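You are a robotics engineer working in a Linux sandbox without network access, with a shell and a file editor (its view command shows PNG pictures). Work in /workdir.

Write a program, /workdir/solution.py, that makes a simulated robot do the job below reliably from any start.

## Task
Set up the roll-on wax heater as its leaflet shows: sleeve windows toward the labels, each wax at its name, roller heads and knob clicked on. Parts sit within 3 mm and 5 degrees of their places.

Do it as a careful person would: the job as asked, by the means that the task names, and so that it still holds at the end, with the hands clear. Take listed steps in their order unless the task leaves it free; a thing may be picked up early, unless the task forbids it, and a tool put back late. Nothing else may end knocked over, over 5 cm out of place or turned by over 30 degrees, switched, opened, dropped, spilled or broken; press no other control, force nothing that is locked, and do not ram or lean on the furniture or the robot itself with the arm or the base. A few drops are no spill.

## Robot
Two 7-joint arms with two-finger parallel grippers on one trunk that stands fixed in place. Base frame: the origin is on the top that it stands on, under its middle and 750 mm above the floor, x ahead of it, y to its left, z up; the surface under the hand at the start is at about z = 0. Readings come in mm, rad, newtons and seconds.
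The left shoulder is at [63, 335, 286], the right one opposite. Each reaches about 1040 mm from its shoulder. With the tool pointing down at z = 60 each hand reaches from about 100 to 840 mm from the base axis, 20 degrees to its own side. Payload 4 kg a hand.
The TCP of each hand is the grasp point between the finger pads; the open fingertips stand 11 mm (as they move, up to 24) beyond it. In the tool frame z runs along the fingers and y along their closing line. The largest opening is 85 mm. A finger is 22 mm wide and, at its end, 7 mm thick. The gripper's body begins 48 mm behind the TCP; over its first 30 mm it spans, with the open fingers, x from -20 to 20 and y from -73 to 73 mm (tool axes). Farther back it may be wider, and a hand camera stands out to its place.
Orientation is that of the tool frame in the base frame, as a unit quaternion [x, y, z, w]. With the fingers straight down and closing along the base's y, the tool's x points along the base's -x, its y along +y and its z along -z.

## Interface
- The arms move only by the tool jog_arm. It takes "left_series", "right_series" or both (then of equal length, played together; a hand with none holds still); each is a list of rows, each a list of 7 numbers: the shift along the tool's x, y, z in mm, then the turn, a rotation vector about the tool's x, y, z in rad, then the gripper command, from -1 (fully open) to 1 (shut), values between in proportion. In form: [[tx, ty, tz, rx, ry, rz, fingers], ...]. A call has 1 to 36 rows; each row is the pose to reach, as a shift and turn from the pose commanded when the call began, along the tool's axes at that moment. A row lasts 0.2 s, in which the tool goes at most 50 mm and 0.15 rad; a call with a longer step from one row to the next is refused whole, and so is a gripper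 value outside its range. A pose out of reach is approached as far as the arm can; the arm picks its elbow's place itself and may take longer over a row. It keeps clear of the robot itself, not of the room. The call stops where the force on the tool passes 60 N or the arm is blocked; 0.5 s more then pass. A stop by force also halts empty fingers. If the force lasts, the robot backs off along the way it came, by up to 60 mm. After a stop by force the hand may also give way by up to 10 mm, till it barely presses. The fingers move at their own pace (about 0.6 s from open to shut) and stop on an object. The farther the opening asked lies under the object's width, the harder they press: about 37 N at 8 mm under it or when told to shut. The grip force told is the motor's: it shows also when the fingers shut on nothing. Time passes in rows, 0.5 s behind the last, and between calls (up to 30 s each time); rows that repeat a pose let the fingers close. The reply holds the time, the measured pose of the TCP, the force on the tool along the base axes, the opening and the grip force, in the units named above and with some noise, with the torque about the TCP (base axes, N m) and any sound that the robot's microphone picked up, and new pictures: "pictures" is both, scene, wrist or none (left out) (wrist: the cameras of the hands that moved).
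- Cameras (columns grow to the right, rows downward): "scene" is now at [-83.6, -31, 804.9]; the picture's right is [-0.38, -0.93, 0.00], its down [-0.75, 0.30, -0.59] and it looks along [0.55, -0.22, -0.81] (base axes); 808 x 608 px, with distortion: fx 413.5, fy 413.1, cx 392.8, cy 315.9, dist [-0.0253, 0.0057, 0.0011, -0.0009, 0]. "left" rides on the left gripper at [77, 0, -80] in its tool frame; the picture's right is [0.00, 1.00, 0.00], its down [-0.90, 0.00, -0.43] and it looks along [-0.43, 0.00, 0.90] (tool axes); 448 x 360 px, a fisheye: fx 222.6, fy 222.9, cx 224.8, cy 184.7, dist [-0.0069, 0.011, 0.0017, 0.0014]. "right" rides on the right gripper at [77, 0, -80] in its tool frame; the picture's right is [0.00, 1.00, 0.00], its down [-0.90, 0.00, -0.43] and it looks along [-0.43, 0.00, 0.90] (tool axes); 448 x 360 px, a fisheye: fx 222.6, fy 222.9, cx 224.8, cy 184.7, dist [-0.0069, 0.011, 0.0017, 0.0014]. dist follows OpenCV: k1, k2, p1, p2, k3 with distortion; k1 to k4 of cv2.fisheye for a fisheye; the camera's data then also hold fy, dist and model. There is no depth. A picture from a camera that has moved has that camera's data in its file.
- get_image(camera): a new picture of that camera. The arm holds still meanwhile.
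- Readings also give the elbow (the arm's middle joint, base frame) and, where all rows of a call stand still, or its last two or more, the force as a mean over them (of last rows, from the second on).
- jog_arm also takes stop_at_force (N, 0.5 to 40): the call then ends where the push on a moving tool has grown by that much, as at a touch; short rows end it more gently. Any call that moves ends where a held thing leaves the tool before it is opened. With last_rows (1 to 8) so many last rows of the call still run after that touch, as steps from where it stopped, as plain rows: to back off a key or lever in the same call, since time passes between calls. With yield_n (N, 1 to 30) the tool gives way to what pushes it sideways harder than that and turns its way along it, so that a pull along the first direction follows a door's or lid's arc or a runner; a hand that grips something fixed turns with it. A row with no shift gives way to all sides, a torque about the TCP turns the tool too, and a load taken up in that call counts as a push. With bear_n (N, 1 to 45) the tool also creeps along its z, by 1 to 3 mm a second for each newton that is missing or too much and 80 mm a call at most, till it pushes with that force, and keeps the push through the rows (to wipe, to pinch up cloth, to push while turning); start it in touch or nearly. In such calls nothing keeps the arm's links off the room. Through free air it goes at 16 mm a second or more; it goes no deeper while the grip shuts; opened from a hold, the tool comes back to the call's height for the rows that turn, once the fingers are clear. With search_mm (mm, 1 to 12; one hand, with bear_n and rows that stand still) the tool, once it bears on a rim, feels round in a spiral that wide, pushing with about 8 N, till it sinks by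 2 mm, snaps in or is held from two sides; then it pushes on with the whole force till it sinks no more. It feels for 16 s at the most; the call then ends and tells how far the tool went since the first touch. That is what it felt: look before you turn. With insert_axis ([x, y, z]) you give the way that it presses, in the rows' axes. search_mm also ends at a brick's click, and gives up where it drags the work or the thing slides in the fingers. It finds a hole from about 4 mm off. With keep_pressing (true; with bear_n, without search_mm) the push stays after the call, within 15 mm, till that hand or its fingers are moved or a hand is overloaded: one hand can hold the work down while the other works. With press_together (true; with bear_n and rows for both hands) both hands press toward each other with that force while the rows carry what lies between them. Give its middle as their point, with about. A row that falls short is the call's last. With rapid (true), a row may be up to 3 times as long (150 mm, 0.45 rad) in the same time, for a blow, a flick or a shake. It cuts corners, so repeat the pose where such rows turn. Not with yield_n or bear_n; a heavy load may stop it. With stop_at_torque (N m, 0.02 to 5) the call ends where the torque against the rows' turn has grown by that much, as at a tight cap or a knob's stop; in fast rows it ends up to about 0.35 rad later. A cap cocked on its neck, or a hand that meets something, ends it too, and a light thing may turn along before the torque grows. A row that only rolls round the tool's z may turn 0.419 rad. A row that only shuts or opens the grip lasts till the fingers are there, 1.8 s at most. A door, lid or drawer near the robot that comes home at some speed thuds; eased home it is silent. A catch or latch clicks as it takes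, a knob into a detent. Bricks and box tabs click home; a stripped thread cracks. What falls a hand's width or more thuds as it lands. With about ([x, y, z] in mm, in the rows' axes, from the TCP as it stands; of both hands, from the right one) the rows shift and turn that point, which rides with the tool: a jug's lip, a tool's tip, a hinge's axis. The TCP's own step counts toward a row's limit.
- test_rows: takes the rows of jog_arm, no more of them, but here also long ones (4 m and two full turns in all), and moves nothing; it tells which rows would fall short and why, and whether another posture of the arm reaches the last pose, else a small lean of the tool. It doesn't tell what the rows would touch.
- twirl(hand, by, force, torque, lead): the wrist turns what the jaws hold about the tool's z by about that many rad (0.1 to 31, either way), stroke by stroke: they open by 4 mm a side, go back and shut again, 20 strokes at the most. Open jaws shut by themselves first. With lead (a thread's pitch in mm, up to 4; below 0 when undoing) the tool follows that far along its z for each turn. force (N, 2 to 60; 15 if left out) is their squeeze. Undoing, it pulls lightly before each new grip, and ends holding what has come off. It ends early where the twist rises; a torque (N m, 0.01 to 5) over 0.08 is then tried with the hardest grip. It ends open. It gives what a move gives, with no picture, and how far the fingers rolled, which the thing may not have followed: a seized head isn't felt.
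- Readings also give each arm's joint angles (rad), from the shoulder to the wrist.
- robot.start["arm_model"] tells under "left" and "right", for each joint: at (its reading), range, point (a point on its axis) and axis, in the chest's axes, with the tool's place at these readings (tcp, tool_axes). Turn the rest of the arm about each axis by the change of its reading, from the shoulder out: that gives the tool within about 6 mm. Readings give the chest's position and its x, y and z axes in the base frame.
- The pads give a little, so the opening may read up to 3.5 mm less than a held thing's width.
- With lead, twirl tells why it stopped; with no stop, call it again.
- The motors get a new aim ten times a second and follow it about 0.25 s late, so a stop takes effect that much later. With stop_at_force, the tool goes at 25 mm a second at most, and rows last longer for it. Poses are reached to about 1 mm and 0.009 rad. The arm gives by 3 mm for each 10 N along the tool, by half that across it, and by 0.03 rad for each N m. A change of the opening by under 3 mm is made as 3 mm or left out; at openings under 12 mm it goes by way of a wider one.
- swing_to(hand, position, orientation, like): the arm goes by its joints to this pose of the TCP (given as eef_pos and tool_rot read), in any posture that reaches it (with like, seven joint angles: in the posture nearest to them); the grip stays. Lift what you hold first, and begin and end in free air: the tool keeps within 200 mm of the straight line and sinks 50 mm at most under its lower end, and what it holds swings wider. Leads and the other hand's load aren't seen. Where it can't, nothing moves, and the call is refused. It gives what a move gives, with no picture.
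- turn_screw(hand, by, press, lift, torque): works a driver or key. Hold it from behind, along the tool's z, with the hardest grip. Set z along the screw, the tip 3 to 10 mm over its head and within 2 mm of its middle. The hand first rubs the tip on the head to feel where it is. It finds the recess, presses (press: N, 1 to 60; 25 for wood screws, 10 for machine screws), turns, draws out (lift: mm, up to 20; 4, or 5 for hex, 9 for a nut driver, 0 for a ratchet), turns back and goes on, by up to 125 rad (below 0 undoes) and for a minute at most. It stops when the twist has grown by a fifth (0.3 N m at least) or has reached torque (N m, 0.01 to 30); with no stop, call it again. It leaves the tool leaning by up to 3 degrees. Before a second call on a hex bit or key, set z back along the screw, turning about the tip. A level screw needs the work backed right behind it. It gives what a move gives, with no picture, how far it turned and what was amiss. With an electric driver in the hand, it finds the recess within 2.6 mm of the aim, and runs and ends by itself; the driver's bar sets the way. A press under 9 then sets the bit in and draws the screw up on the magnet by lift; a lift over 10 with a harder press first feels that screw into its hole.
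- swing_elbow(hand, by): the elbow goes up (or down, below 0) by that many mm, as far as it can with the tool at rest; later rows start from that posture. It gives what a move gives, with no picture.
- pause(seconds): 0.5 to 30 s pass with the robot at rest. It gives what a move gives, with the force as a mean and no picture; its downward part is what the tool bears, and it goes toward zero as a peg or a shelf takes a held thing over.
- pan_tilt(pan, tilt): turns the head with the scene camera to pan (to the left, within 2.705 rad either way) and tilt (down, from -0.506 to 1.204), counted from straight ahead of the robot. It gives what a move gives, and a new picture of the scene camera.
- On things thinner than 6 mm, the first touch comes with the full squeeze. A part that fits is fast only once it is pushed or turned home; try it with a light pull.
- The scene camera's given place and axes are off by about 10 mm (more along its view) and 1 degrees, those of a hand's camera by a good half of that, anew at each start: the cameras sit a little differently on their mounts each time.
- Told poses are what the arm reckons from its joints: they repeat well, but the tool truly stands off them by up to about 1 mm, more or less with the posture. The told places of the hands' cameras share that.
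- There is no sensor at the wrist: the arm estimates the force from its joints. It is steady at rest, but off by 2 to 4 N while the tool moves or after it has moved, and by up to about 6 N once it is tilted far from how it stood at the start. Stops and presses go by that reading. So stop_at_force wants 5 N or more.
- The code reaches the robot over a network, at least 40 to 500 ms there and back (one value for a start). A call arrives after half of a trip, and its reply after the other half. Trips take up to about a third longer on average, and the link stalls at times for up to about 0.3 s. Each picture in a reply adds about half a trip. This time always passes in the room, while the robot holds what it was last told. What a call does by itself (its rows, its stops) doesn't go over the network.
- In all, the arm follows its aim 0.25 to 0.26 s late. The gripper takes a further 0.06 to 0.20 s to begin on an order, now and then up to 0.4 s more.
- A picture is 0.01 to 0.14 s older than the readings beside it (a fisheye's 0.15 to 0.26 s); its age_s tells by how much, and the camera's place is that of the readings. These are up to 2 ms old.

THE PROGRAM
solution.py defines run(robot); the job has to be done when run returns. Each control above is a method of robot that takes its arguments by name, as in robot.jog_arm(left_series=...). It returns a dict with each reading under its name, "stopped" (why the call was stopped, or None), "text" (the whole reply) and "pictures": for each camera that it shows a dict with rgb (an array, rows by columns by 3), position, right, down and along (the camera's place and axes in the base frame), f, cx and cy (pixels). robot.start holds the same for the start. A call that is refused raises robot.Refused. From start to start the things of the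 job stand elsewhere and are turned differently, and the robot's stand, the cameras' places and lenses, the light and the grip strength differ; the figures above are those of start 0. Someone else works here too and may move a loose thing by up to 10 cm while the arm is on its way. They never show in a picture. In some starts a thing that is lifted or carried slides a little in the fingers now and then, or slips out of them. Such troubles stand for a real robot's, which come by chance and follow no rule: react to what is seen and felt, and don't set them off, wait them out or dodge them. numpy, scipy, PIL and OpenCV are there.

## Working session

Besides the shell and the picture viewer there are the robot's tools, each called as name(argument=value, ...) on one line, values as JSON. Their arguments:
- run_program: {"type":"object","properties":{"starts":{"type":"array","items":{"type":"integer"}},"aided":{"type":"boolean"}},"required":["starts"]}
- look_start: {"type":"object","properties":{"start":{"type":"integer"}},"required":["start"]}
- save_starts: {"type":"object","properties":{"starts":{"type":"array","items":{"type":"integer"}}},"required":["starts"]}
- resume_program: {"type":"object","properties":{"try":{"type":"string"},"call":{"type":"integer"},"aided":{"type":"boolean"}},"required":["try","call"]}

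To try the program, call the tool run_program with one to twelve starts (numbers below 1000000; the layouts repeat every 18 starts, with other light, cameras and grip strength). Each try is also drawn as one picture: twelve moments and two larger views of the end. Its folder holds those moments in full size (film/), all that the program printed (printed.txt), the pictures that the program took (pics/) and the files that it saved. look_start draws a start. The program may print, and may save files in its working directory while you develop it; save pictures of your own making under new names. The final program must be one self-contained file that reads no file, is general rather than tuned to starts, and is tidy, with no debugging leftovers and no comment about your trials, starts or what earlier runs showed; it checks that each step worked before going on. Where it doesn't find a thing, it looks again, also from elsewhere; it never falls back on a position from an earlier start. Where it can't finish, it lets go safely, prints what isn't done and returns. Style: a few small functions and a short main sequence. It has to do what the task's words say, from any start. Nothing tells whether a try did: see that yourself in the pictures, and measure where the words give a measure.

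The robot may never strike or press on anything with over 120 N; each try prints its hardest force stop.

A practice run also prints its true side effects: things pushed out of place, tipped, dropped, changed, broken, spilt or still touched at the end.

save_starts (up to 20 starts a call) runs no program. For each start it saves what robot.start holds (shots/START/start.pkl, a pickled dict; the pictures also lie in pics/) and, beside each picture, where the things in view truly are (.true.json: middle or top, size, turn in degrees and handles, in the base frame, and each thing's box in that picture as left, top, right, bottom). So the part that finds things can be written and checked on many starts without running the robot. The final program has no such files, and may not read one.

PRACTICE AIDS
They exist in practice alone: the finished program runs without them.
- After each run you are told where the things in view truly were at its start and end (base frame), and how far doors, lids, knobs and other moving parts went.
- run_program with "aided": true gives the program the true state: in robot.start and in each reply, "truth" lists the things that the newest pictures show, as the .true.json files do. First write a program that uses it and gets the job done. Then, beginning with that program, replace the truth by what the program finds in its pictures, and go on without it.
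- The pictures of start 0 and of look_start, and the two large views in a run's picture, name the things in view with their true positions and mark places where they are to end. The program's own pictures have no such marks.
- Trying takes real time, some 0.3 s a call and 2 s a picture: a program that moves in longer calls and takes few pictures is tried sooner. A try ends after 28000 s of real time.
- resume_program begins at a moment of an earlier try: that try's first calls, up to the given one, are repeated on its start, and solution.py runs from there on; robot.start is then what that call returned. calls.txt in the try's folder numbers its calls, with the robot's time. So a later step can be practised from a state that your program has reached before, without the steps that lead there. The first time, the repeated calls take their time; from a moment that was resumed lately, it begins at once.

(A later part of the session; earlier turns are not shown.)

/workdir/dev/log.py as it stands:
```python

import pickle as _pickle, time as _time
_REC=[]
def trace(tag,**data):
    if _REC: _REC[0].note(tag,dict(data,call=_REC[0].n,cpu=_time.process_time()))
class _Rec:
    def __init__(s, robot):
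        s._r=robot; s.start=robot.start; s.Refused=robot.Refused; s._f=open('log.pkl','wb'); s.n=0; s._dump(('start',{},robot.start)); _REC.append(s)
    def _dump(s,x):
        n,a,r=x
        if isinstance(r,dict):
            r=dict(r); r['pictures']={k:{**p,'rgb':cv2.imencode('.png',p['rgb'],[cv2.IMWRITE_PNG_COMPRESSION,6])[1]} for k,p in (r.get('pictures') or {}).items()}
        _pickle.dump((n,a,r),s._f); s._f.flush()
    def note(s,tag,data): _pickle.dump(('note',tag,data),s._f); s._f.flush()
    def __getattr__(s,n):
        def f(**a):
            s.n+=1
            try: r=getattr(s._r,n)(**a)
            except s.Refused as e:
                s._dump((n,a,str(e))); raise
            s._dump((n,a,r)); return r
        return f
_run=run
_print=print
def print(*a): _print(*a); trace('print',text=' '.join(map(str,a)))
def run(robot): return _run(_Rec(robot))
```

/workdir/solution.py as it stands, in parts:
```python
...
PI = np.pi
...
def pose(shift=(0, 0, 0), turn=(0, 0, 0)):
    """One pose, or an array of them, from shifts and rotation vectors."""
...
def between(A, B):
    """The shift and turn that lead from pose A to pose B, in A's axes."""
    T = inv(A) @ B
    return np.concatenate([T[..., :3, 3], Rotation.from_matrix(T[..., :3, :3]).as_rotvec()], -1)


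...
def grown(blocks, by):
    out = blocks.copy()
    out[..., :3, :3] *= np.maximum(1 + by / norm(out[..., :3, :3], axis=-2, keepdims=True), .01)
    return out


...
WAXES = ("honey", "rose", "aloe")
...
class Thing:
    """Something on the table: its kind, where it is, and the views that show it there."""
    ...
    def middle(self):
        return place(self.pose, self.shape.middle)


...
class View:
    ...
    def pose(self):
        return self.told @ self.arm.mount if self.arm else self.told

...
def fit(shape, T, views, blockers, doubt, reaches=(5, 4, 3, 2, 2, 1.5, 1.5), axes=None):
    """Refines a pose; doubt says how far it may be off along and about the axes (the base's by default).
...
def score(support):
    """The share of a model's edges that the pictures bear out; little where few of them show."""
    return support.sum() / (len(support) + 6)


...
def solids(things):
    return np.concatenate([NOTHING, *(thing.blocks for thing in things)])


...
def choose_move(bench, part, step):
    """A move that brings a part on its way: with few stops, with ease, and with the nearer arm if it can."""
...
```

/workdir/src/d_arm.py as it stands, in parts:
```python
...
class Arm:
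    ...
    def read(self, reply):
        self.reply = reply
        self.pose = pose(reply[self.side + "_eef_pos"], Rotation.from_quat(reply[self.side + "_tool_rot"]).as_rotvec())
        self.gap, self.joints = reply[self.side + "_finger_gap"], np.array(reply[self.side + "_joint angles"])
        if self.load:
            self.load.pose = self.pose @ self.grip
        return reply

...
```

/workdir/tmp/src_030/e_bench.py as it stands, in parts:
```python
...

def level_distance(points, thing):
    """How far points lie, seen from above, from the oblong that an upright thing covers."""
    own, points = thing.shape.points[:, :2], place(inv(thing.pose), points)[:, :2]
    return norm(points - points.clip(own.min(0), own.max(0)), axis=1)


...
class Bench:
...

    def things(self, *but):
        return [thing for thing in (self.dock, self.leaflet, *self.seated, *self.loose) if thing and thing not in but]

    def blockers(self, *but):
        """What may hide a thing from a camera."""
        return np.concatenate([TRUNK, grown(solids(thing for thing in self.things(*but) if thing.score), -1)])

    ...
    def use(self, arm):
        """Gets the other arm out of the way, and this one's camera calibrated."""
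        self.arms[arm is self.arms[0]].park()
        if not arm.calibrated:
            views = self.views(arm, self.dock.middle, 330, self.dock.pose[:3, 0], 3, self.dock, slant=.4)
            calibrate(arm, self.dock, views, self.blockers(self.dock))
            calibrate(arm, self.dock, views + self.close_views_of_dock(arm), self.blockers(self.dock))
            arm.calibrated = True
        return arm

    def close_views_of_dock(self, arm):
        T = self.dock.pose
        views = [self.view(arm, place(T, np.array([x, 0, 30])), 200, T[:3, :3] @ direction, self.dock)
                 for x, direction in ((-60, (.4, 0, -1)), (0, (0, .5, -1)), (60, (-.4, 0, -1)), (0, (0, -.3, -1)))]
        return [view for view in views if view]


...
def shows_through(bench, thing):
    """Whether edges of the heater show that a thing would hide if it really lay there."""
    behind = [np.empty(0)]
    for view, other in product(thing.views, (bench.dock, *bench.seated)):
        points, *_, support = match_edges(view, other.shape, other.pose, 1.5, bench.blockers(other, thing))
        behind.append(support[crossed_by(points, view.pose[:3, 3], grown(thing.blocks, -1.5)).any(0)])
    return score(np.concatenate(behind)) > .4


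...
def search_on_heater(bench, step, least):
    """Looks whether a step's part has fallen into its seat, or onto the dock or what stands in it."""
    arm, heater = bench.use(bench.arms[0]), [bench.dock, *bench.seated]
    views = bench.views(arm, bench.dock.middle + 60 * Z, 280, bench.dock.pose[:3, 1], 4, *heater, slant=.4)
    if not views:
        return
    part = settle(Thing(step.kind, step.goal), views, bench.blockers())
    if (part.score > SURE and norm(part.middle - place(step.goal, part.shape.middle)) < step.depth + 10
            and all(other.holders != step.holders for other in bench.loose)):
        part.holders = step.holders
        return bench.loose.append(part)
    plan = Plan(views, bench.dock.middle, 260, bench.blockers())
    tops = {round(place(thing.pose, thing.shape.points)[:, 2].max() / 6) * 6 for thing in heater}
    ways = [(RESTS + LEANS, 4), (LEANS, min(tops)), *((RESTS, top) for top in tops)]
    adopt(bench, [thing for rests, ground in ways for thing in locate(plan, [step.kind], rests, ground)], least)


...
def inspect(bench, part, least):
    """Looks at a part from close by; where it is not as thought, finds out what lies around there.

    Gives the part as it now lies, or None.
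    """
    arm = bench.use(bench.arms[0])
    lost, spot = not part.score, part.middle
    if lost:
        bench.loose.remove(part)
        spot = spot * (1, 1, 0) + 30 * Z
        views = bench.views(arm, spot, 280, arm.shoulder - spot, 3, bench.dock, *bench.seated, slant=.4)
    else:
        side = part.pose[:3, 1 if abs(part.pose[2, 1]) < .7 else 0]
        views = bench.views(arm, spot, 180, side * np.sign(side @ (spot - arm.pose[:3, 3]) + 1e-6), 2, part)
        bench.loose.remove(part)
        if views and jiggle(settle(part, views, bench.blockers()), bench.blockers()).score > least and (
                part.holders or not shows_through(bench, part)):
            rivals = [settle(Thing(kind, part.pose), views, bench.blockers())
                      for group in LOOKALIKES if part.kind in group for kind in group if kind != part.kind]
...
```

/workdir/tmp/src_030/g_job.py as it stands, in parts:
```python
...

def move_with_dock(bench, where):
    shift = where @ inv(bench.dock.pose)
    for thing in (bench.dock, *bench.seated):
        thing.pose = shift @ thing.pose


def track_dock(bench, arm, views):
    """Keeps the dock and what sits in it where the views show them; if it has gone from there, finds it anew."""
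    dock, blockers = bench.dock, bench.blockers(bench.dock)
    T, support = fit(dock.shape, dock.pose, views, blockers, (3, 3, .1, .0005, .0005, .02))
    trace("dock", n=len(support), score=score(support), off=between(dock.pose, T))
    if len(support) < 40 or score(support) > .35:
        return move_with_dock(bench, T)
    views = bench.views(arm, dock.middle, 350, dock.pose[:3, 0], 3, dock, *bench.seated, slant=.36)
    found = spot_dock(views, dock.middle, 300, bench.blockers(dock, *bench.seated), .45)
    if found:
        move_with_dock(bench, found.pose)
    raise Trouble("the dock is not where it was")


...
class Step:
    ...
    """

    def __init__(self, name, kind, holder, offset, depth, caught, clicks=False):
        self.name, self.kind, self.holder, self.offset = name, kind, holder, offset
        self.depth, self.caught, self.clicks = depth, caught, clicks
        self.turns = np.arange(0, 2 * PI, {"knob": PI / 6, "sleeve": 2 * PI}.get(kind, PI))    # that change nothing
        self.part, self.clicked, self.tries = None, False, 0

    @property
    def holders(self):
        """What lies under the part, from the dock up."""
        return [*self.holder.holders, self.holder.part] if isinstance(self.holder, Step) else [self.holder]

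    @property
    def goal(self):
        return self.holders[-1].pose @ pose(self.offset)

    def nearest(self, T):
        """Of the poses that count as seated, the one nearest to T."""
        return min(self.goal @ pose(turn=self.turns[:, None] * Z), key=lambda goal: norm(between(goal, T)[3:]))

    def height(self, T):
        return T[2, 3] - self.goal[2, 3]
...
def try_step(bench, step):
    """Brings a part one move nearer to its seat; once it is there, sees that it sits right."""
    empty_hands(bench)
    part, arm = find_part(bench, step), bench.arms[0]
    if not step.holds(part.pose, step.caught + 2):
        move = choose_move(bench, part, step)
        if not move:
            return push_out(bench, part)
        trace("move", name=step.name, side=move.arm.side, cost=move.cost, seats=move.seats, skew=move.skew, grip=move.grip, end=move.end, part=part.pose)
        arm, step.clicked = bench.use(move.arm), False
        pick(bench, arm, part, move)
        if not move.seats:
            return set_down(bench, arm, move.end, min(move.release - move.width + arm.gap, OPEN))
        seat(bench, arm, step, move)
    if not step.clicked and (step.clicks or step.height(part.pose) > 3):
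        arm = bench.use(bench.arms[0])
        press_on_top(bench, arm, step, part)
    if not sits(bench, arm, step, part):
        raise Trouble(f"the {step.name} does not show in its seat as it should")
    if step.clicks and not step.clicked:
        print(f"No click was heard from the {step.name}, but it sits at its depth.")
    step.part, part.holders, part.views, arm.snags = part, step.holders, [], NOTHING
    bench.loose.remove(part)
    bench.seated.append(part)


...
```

```bash
cd /workdir && python3 - <<'E'
def sub(p,a,b):
    s=open(p).read(); assert s.count(a)==1,(p,a,s.count(a)); open(p,'w').write(s.replace(a,b))
p='src/e_bench.py'
sub(p,'''    def things(self, *but):
        return [thing for thing in (self.dock, self.leaflet, *self.seated, *self.loose) if thing and thing not in but]
''','''    @property
    def heater(self):
        return [self.dock, *self.seated]

    def things(self, *but):
        return [thing for thing in (*self.heater, self.leaflet, *self.loose) if thing and thing not in but]
''')
sub(p,'''            views = self.views(arm, self.dock.middle, 330, self.dock.pose[:3, 0], 3, self.dock, slant=.4)
            calibrate(arm, self.dock, views, self.blockers(self.dock))
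            calibrate(arm, self.dock, views + self.close_views_of_dock(arm), self.blockers(self.dock))
            arm.calibrated = True
''','''            before = self.dock.pose
            views = self.views(arm, self.dock.middle, 330, before[:3, 0], 3, *self.heater, slant=.4)
            views += self.close_views_of_dock(arm)
            for _ in range(2):
                calibrate(arm, self.dock, views, self.blockers(self.dock))
            move_along(self.seated, self.dock.pose @ inv(before))
            arm.calibrated = True
''')
sub(p,'''200, T[:3, :3] @ direction, self.dock)''','''200, T[:3, :3] @ direction, *self.heater)''')
sub(p,'''def level_distance(points, thing):''','''def move_along(things, shift):
    for thing in things:
        thing.pose = shift @ thing.pose


def level_distance(points, thing):''')
sub(p,'product(thing.views, (bench.dock, *bench.seated))','product(thing.views, bench.heater)')
sub(p,'''    arm, heater = bench.use(bench.arms[0]), [bench.dock, *bench.seated]
    views = bench.views(arm, bench.dock.middle + 60 * Z, 280, bench.dock.pose[:3, 1], 4, *heater, slant=.4)''','''    arm = bench.use(bench.arms[0])
    views = bench.views(arm, bench.dock.middle + 60 * Z, 280, bench.dock.pose[:3, 1], 4, *bench.heater, slant=.4)''')
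sub(p,'for thing in heater}','for thing in bench.heater}')
sub(p,'3, bench.dock, *bench.seated, slant=.4)','3, *bench.heater, slant=.4)')
p='src/g_job.py'
sub(p,'''def move_with_dock(bench, where):
    shift = where @ inv(bench.dock.pose)
    for thing in (bench.dock, *bench.seated):
        thing.pose = shift @ thing.pose


''','')
sub(p,'return move_with_dock(bench, T)','return move_along(bench.heater, T @ inv(dock.pose))')
sub(p,'move_with_dock(bench, found.pose)','move_along(bench.heater, found.pose @ inv(dock.pose))')
sub(p,'3, dock, *bench.seated, slant=.36)','3, *bench.heater, slant=.36)')
sub(p,'bench.blockers(dock, *bench.seated)','bench.blockers(*bench.heater)')
sub(p,'''        move = choose_move(bench, part, step)
        if not move:
''','''        stalled = part.tries % 6 == 0 and not part.holders
        move = None if stalled else choose_move(bench, part, step)
        if not move:
''')
s=open('src/d_arm.py').read(); open('src/d_arm.py','w').write(s.rstrip('\n')+'\n')
E
grep -n "move_with_dock\|heater" src/*.py | grep -v '"""' | cut -c1-150; python3 dev/t_other.py
cat > dev/x_resume.py <<'E'

_take=take_stock; _steps=leaflet_steps
def leaflet_steps(dock):
    steps=_steps(dock); bench=_B[0]
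    for step in steps[:DONE]:
        step.part=Thing(step.kind,step.goal,score=.8); step.part.holders=step.holders; step.clicked=step.clicks; bench.seated.append(step.part)
    bench.loose=[p for p in bench.loose if level_distance(p.middle[None],dock)[0]>0]
    return steps[:UPTO]
_B=[]
def take_stock(bench): _B.append(bench); _take(bench)
_cal=calibrate
def calibrate(arm,dock,views,blockers):
    T=dock.pose; _cal(arm,dock,views,blockers)
    print('cal',arm.side,len(views),np.round(between(T,dock.pose),3),[round(float(score(fit(dock.shape,dock.pose,[v],blockers,(.3,.3,.3,.001,.001,.001),(1.5,))[1])),2) for v in views[-7:]])
E
(cat src/*.py; echo "DONE,UPTO=3,4"; cat dev/x_resume.py dev/log.py) > solution.py; python3 -m py_compile solution.py
```

```text
src/e_bench.py:45:    def heater(self):
src/e_bench.py:49:        return [thing for thing in (*self.heater, self.leaflet, *self.loose) if thing and thing not in but]
src/e_bench.py:149:            views = self.views(arm, self.dock.middle, 330, before[:3, 0], 3, *self.heater, slant=.4)
src/e_bench.py:159:        views = [self.view(arm, place(T, np.array([x, 0, 30])), 200, T[:3, :3] @ direction, *self.heater)
src/e_bench.py:220:    for view, other in product(thing.views, bench.heater):
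src/e_bench.py:274:def search_on_heater(bench, step, least):
src/e_bench.py:277:    views = bench.views(arm, bench.dock.middle + 60 * Z, 280, bench.dock.pose[:3, 1], 4, *bench.heater, slant=.4)
src/e_bench.py:286:    tops = {round(place(thing.pose, thing.shape.points)[:, 2].max() / 6) * 6 for thing in bench.heater}
src/e_bench.py:308:        views = bench.views(arm, spot, 280, arm.shoulder - spot, 3, *bench.heater, slant=.4)
src/g_job.py:11:        return move_along(bench.heater, T @ inv(dock.pose))
src/g_job.py:12:    views = bench.views(arm, dock.middle, 350, dock.pose[:3, 0], 3, *bench.heater, slant=.36)
src/g_job.py:13:    found = spot_dock(views, dock.middle, 300, bench.blockers(*bench.heater), .45)
src/g_job.py:15:        move_along(bench.heater, found.pose @ inv(dock.pose))
src/g_job.py:307:        on_heater = level_distance(part.middle[None], bench.dock)[0] == 0
src/g_job.py:309:                - 20 * on_heater - 50 * (part.holders == step.holders))
src/g_job.py:314:    searches = [search_from_head, search_all_round, search_on_heater, search_all_round]
src/g_job.py:322:                search_on_heater(bench, step, LIKELY)
src/g_job.py:419:    print("Not done: " + ", ".join(undone) if undone else "The heater is set up.")
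layout 8 seated 0 views [7, 7] 
layout 8 seated 2 views [7, 7] 
layout 8 seated 3 views [7, 7] 
layout 8 seated 12 views [7, 7] 
layout 0 seated 12 views [7, 7] 
layout 16 seated 12 views [7, 7] 
layout 10 seated 7 views [7, 7] 
layout 5 seated 7 views [7, 7] 
('left', np.float64(7.9), array([ 583., -505.,    8.]))
push [-13.46 -50.23   0.  ]
('left', np.float64(9.5), array([  35., -117.,   27.]))
push [-13.46 -50.23   0.  ]
```

resume_program(try="031_start152", call=196)

```text
start 152: the program crashed; ended at 549 s after 4 calls; force stops 0; side effects: none; picture: runs/032_start152/film.png
truly, at the start (base frame, mm): heater dock middle [355.0, -281.0, 32.0], turned -45.0 degrees; heating sleeve middle [-5.0, -229.0, 44.0], turned 10.0 degrees; honey roll-on cartridge middle [684.0, -587.0, 25.0], turned -62.0 degrees; roller cover middle [249.0, -337.0, 20.0], turned 18.0 degrees; heating sleeve middle [58.0, -103.0, 52.0], turned 72.0 degrees; rose roll-on cartridge middle [401.0, -638.0, 25.0], turned -149.0 degrees; roller cover middle [173.0, -124.0, 20.0], turned 90.0 degrees; heating sleeve middle [105.0, 22.0, 51.0], turned 77.0 degrees; aloe roll-on cartridge middle [281.0, -504.0, 13.0], turned 106.0 degrees; roller cover middle [260.0, -107.0, 20.0], turned -135.0 degrees; roller head middle [428.0, -520.0, 23.0], turned -45.0 degrees; roller head middle [477.0, -470.0, 23.0], turned -45.0 degrees; roller head middle [527.0, -421.0, 23.0], turned -45.0 degrees; heat knob middle [183.0, -298.0, 18.0], turned -111.0 degrees; wax heater leaflet middle [502.0, -149.0, 133.0], turned -44.0 degrees; wax board middle [325.0, -311.0, 4.0], turned -45.0 degrees
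truly, at the end (base frame, mm): heater dock middle [355.0, -282.0, 32.0], turned -45.0 degrees; heating sleeve middle [346.0, -262.0, 68.0], turned -45.0 degrees; honey roll-on cartridge middle [684.0, -587.0, 25.0], turned -62.0 degrees; roller cover middle [249.0, -337.0, 20.0], turned 18.0 degrees; heating sleeve middle [69.0, -79.0, 27.0], turned 41.0 degrees; rose roll-on cartridge middle [401.0, -638.0, 25.0], turned -149.0 degrees; roller cover middle [173.0, -124.0, 20.0], turned 90.0 degrees; heating sleeve middle [286.0, -202.0, 68.0], turned -45.0 degrees; aloe roll-on cartridge middle [281.0, -504.0, 13.0], turned 106.0 degrees; roller cover middle [260.0, -107.0, 20.0], turned -135.0 degrees; roller head middle [428.0, -520.0, 23.0], turned -45.0 degrees; roller head middle [477.0, -470.0, 23.0], turned -45.0 degrees; roller head middle [527.0, -421.0, 23.0], turned -45.0 degrees; heat knob middle [448.0, -369.0, 54.0], turned -138.0 degrees
Traceback (most recent call last):
  File "solution.py", line 1752, in run
    def run(robot): return _run(_Rec(robot))
                           ~~~~^^^^^^^^^^^^^
  File "solution.py", line 1699, in run
    if any(tried("first look", take_stock, bench) for _ in range(3)):
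       ~~~^^^^^^^^^^^^^^^^^^^^^^^^^^^^^^^^^^^^^^^^^^^^^^^^^^^^^^^^^^
  File "solution.py", line 1699, in <genexpr>
    if any(tried("first look", take_stock, bench) for _ in range(3)):
           ~~~~~^^^^^^^^^^^^^^^^^^^^^^^^^^^^^^^^^
  File "solution.py", line 1682, in tried
    action(bench, *arguments)
    ~~~~~~^^^^^^^^^^^^^^^^^^^
  File "solution.py", line 1722, in take_stock
    def take_stock(bench): _B.append(bench); _take(bench)
                                             ~~~~~^^^^^^^
  File "solution.py", line 1008, in take_stock
    find_dock(bench)
    ~~~~~~~~~^^^^^^^
  File "solution.py", line 962, in find_dock
    dock = bench.dock = spot_dock([bench.scene(ahead)], ahead, 700, NOTHING, .55)
                                   ~~~~~~~~~~~^^^^^^^
  File "solution.py", line 903, in scene
    out = target - self.robot.start["pictures"]["scene"]["position"]
                   ~~~~~~~~~~~~~~~~~~~~~~~~~~~~^^^^^^^^^
KeyError: 'scene'
```

```bash
cd /workdir && python3 - <<'E'
p='dev/x_resume.py'; s=open(p).read()
s=s.replace("def take_stock(bench): _B.append(bench); _take(bench)","def take_stock(bench): _B.append(bench); bench.robot.start['pictures'].update(bench.robot.get_image(camera='scene')['pictures']); _take(bench)")
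open(p,'w').write(s)
E
(cat src/*.py; echo "DONE,UPTO=3,4"; cat dev/x_resume.py dev/log.py) > solution.py; python3 -m py_compile solution.py
```

```text
(no output)
```

resume_program(try="031_start152", call=196)

```text
start 152: the program ran to its end; ended at 1356 s after 204 calls; force stops 0; side effects: none; picture: runs/033_start152/film.png
truly, at the start (base frame, mm): heater dock middle [355.0, -281.0, 32.0], turned -45.0 degrees; heating sleeve middle [-5.0, -229.0, 44.0], turned 10.0 degrees; honey roll-on cartridge middle [684.0, -587.0, 25.0], turned -62.0 degrees; roller cover middle [249.0, -337.0, 20.0], turned 18.0 degrees; heating sleeve middle [58.0, -103.0, 52.0], turned 72.0 degrees; rose roll-on cartridge middle [401.0, -638.0, 25.0], turned -149.0 degrees; roller cover middle [173.0, -124.0, 20.0], turned 90.0 degrees; heating sleeve middle [105.0, 22.0, 51.0], turned 77.0 degrees; aloe roll-on cartridge middle [281.0, -504.0, 13.0], turned 106.0 degrees; roller cover middle [260.0, -107.0, 20.0], turned -135.0 degrees; roller head middle [428.0, -520.0, 23.0], turned -45.0 degrees; roller head middle [477.0, -470.0, 23.0], turned -45.0 degrees; roller head middle [527.0, -421.0, 23.0], turned -45.0 degrees; heat knob middle [183.0, -298.0, 18.0], turned -111.0 degrees; wax heater leaflet middle [502.0, -149.0, 133.0], turned -44.0 degrees; wax board middle [325.0, -311.0, 4.0], turned -45.0 degrees
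truly, at the end (base frame, mm): heater dock middle [355.0, -282.0, 32.0], turned -45.0 degrees; heating sleeve middle [346.0, -262.0, 68.0], turned -45.0 degrees; honey roll-on cartridge middle [684.0, -587.0, 25.0], turned -62.0 degrees; roller cover middle [249.0, -337.0, 20.0], turned 18.0 degrees; heating sleeve middle [69.0, -79.0, 27.0], turned 41.0 degrees; rose roll-on cartridge middle [401.0, -638.0, 25.0], turned -149.0 degrees; roller cover middle [173.0, -124.0, 20.0], turned 90.0 degrees; heating sleeve middle [286.0, -202.0, 68.0], turned -45.0 degrees; aloe roll-on cartridge middle [281.0, -504.0, 13.0], turned 106.0 degrees; roller cover middle [260.0, -107.0, 20.0], turned -135.0 degrees; roller head middle [428.0, -520.0, 23.0], turned -45.0 degrees; roller head middle [477.0, -470.0, 23.0], turned -45.0 degrees; roller head middle [527.0, -421.0, 23.0], turned -45.0 degrees; heat knob middle [448.0, -369.0, 54.0], turned -138.0 degrees
first look: the dock is not to be seen
first look: the dock is not to be seen
first look: the dock is not to be seen
Not done: everything
```

```bash
cd /workdir && cat > dev/x_resume.py <<'E'

_take=take_stock; _steps=leaflet_steps; _spot=spot_dock; _cal=calibrate; _B=[]
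read_labels=lambda dock: WAXES
def _seat(bench,dock):
    steps=_steps(dock); bench.seated=[]
    for step in steps[:DONE]:
        step.part=Thing(step.kind,step.goal,score=.8); step.part.holders=step.holders; step.clicked=step.clicks; bench.seated.append(step.part)
    return steps
def leaflet_steps(dock):
    bench=_B[0]; bench.loose=[p for p in bench.loose if level_distance(p.middle[None],dock)[0]>0]
    return _seat(bench,dock)[:UPTO]
def take_stock(bench):
    _B.append(bench); bench.robot.start['pictures'].update(bench.robot.get_image(camera='scene')['pictures']); _take(bench)
def _hidden():
    class b: pass
    _seat(b,Thing('dock',pose((355,-282,8),-PI/4*Z))); return grown(solids(b.seated),-1)
def spot_dock(views,middle,radius,blockers,least): return _spot(views,middle,radius,np.concatenate([blockers,_hidden()]),least-.1)
def calibrate(arm,dock,views,blockers):
    if arm is _B[0].arms[0]: blockers=np.concatenate([blockers,_hidden()])
    T=dock.pose; _cal(arm,dock,views,blockers)
    print('cal',arm.side,len(views),np.round(between(T,dock.pose),3),[round(float(score(fit(dock.shape,dock.pose,[v],blockers,(.3,.3,.3,.001,.001,.001),(1.5,))[1])),2) for v in views[-7:]])
E
(cat src/*.py; echo "DONE,UPTO=3,4"; cat dev/x_resume.py dev/log.py) > solution.py; python3 -m py_compile solution.py
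```

```text
(no output)
```

resume_program(try="031_start152", call=196)

```text
start 152: the program ran to its end; ended at 1083 s after 198 calls; force stops 0; side effects: none; picture: runs/034_start152/film.png
truly, at the start (base frame, mm): heater dock middle [355.0, -281.0, 32.0], turned -45.0 degrees; heating sleeve middle [-5.0, -229.0, 44.0], turned 10.0 degrees; honey roll-on cartridge middle [684.0, -587.0, 25.0], turned -62.0 degrees; roller cover middle [249.0, -337.0, 20.0], turned 18.0 degrees; heating sleeve middle [58.0, -103.0, 52.0], turned 72.0 degrees; rose roll-on cartridge middle [401.0, -638.0, 25.0], turned -149.0 degrees; roller cover middle [173.0, -124.0, 20.0], turned 90.0 degrees; heating sleeve middle [105.0, 22.0, 51.0], turned 77.0 degrees; aloe roll-on cartridge middle [281.0, -504.0, 13.0], turned 106.0 degrees; roller cover middle [260.0, -107.0, 20.0], turned -135.0 degrees; roller head middle [428.0, -520.0, 23.0], turned -45.0 degrees; roller head middle [477.0, -470.0, 23.0], turned -45.0 degrees; roller head middle [527.0, -421.0, 23.0], turned -45.0 degrees; heat knob middle [183.0, -298.0, 18.0], turned -111.0 degrees; wax heater leaflet middle [502.0, -149.0, 133.0], turned -44.0 degrees; wax board middle [325.0, -311.0, 4.0], turned -45.0 degrees
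truly, at the end (base frame, mm): heater dock middle [355.0, -282.0, 32.0], turned -45.0 degrees; heating sleeve middle [346.0, -262.0, 68.0], turned -45.0 degrees; honey roll-on cartridge middle [684.0, -587.0, 25.0], turned -62.0 degrees; roller cover middle [249.0, -337.0, 20.0], turned 18.0 degrees; heating sleeve middle [407.0, -322.0, 68.0], turned -44.0 degrees; rose roll-on cartridge middle [401.0, -638.0, 25.0], turned -149.0 degrees; roller cover middle [173.0, -125.0, 20.0], turned 90.0 degrees; heating sleeve middle [286.0, -202.0, 68.0], turned -45.0 degrees; aloe roll-on cartridge middle [281.0, -504.0, 13.0], turned 106.0 degrees; roller cover middle [260.0, -107.0, 20.0], turned -135.0 degrees; roller head middle [428.0, -520.0, 23.0], turned -45.0 degrees; roller head middle [477.0, -470.0, 23.0], turned -45.0 degrees; roller head middle [527.0, -421.0, 23.0], turned -45.0 degrees; heat knob middle [448.0, -370.0, 54.0], turned -138.0 degrees
cal right 3 [-0.57   0.391 -3.618 -0.005  0.01  -0.012] [0.77, 0.67, 0.53]
cal right 16 [ 0.139  0.085  0.046 -0.001 -0.001  0.006] [0.66, 0.51, 0.6, 0.75, 0.6, 0.77, 0.6]
cal left 7 [-0.251  0.287  0.151 -0.     0.    -0.003] [0.71, 0.75, 0.62, 0.7, 0.68, 0.76, 0.73]
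cal left 7 [ 0.001  0.001 -0.001 -0.    -0.    -0.   ] [0.71, 0.75, 0.62, 0.7, 0.68, 0.76, 0.73]
aloe sleeve: the sleeve slipped out of the fingers
The heater is set up.
```

```bash
cd /workdir && cat final.sh && ./final.sh; python3 dev/lint.py; awk 'length>120' solution.py | wc -l; wc -l solution.py src/*; cp -r src tmp/src_035; cp solution.py tmp/solution_035.py; diff tmp/solution_030.py solution.py
```

```text
#!/bin/sh
cd /workdir && cat src/*.py | grep -v '^ *trace(' > solution.py && python3 -m py_compile solution.py && echo "final built, $(wc -l < solution.py) lines"
final built, 1692 lines
unused in swing {None}
153 [(47, 'match_edges'), (32, 'inspect'), (28, 'route'), (28, 'find_part'), (26, 'moves'), (24, 'try_step'), (23, 'calibrate'), (22, 'plan_move')]
0
  1692 solution.py
   103 src/a_geometry.py
   129 src/b_shapes.py
   341 src/c_vision.py
   191 src/d_arm.py
   329 src/e_bench.py
   199 src/f_plan.py
   419 src/g_job.py
  3403 total
767d766
< 
777a777,781
> def move_along(things, shift):
>     for thing in things:
>         thing.pose = shift @ thing.pose
> 
> 
803a808,811
>     @property
>     def heater(self):
>         return [self.dock, *self.seated]
> 
805c813
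<         return [thing for thing in (self.dock, self.leaflet, *self.seated, *self.loose) if thing and thing not in but]
---
>         return [thing for thing in (*self.heater, self.leaflet, *self.loose) if thing and thing not in but]
904,906c912,917
<             views = self.views(arm, self.dock.middle, 330, self.dock.pose[:3, 0], 3, self.dock, slant=.4)
<             calibrate(arm, self.dock, views, self.blockers(self.dock))
<             calibrate(arm, self.dock, views + self.close_views_of_dock(arm), self.blockers(self.dock))
---
>             before = self.dock.pose
>             views = self.views(arm, self.dock.middle, 330, before[:3, 0], 3, *self.heater, slant=.4)
>             views += self.close_views_of_dock(arm)
>             for _ in range(2):
>                 calibrate(arm, self.dock, views, self.blockers(self.dock))
>             move_along(self.seated, self.dock.pose @ inv(before))
912c923
<         views = [self.view(arm, place(T, np.array([x, 0, 30])), 200, T[:3, :3] @ direction, self.dock)
---
>         views = [self.view(arm, place(T, np.array([x, 0, 30])), 200, T[:3, :3] @ direction, *self.heater)
973c984
<     for view, other in product(thing.views, (bench.dock, *bench.seated)):
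---
>     for view, other in product(thing.views, bench.heater):
1029,1030c1040,1041
<     arm, heater = bench.use(bench.arms[0]), [bench.dock, *bench.seated]
<     views = bench.views(arm, bench.dock.middle + 60 * Z, 280, bench.dock.pose[:3, 1], 4, *heater, slant=.4)
---
>     arm = bench.use(bench.arms[0])
>     views = bench.views(arm, bench.dock.middle + 60 * Z, 280, bench.dock.pose[:3, 1], 4, *bench.heater, slant=.4)
1039c1050
<     tops = {round(place(thing.pose, thing.shape.points)[:, 2].max() / 6) * 6 for thing in heater}
---
>     tops = {round(place(thing.pose, thing.shape.points)[:, 2].max() / 6) * 6 for thing in bench.heater}
1061c1072
<         views = bench.views(arm, spot, 280, arm.shoulder - spot, 3, bench.dock, *bench.seated, slant=.4)
---
>         views = bench.views(arm, spot, 280, arm.shoulder - spot, 3, *bench.heater, slant=.4)
1286,1291d1296
< def move_with_dock(bench, where):
<     shift = where @ inv(bench.dock.pose)
<     for thing in (bench.dock, *bench.seated):
<         thing.pose = shift @ thing.pose
< 
< 
1297,1299c1302,1304
<         return move_with_dock(bench, T)
<     views = bench.views(arm, dock.middle, 350, dock.pose[:3, 0], 3, dock, *bench.seated, slant=.36)
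<     found = spot_dock(views, dock.middle, 300, bench.blockers(dock, *bench.seated), .45)
---
>         return move_along(bench.heater, T @ inv(dock.pose))
>     views = bench.views(arm, dock.middle, 350, dock.pose[:3, 0], 3, *bench.heater, slant=.36)
>     found = spot_dock(views, dock.middle, 300, bench.blockers(*bench.heater), .45)
1301c1306
<         move_with_dock(bench, found.pose)
---
>         move_along(bench.heater, found.pose @ inv(dock.pose))
1611c1616,1617
<         move = choose_move(bench, part, step)
---
>         stalled = part.tries % 6 == 0 and not part.holders
>         move = None if stalled else choose_move(bench, part, step)
```

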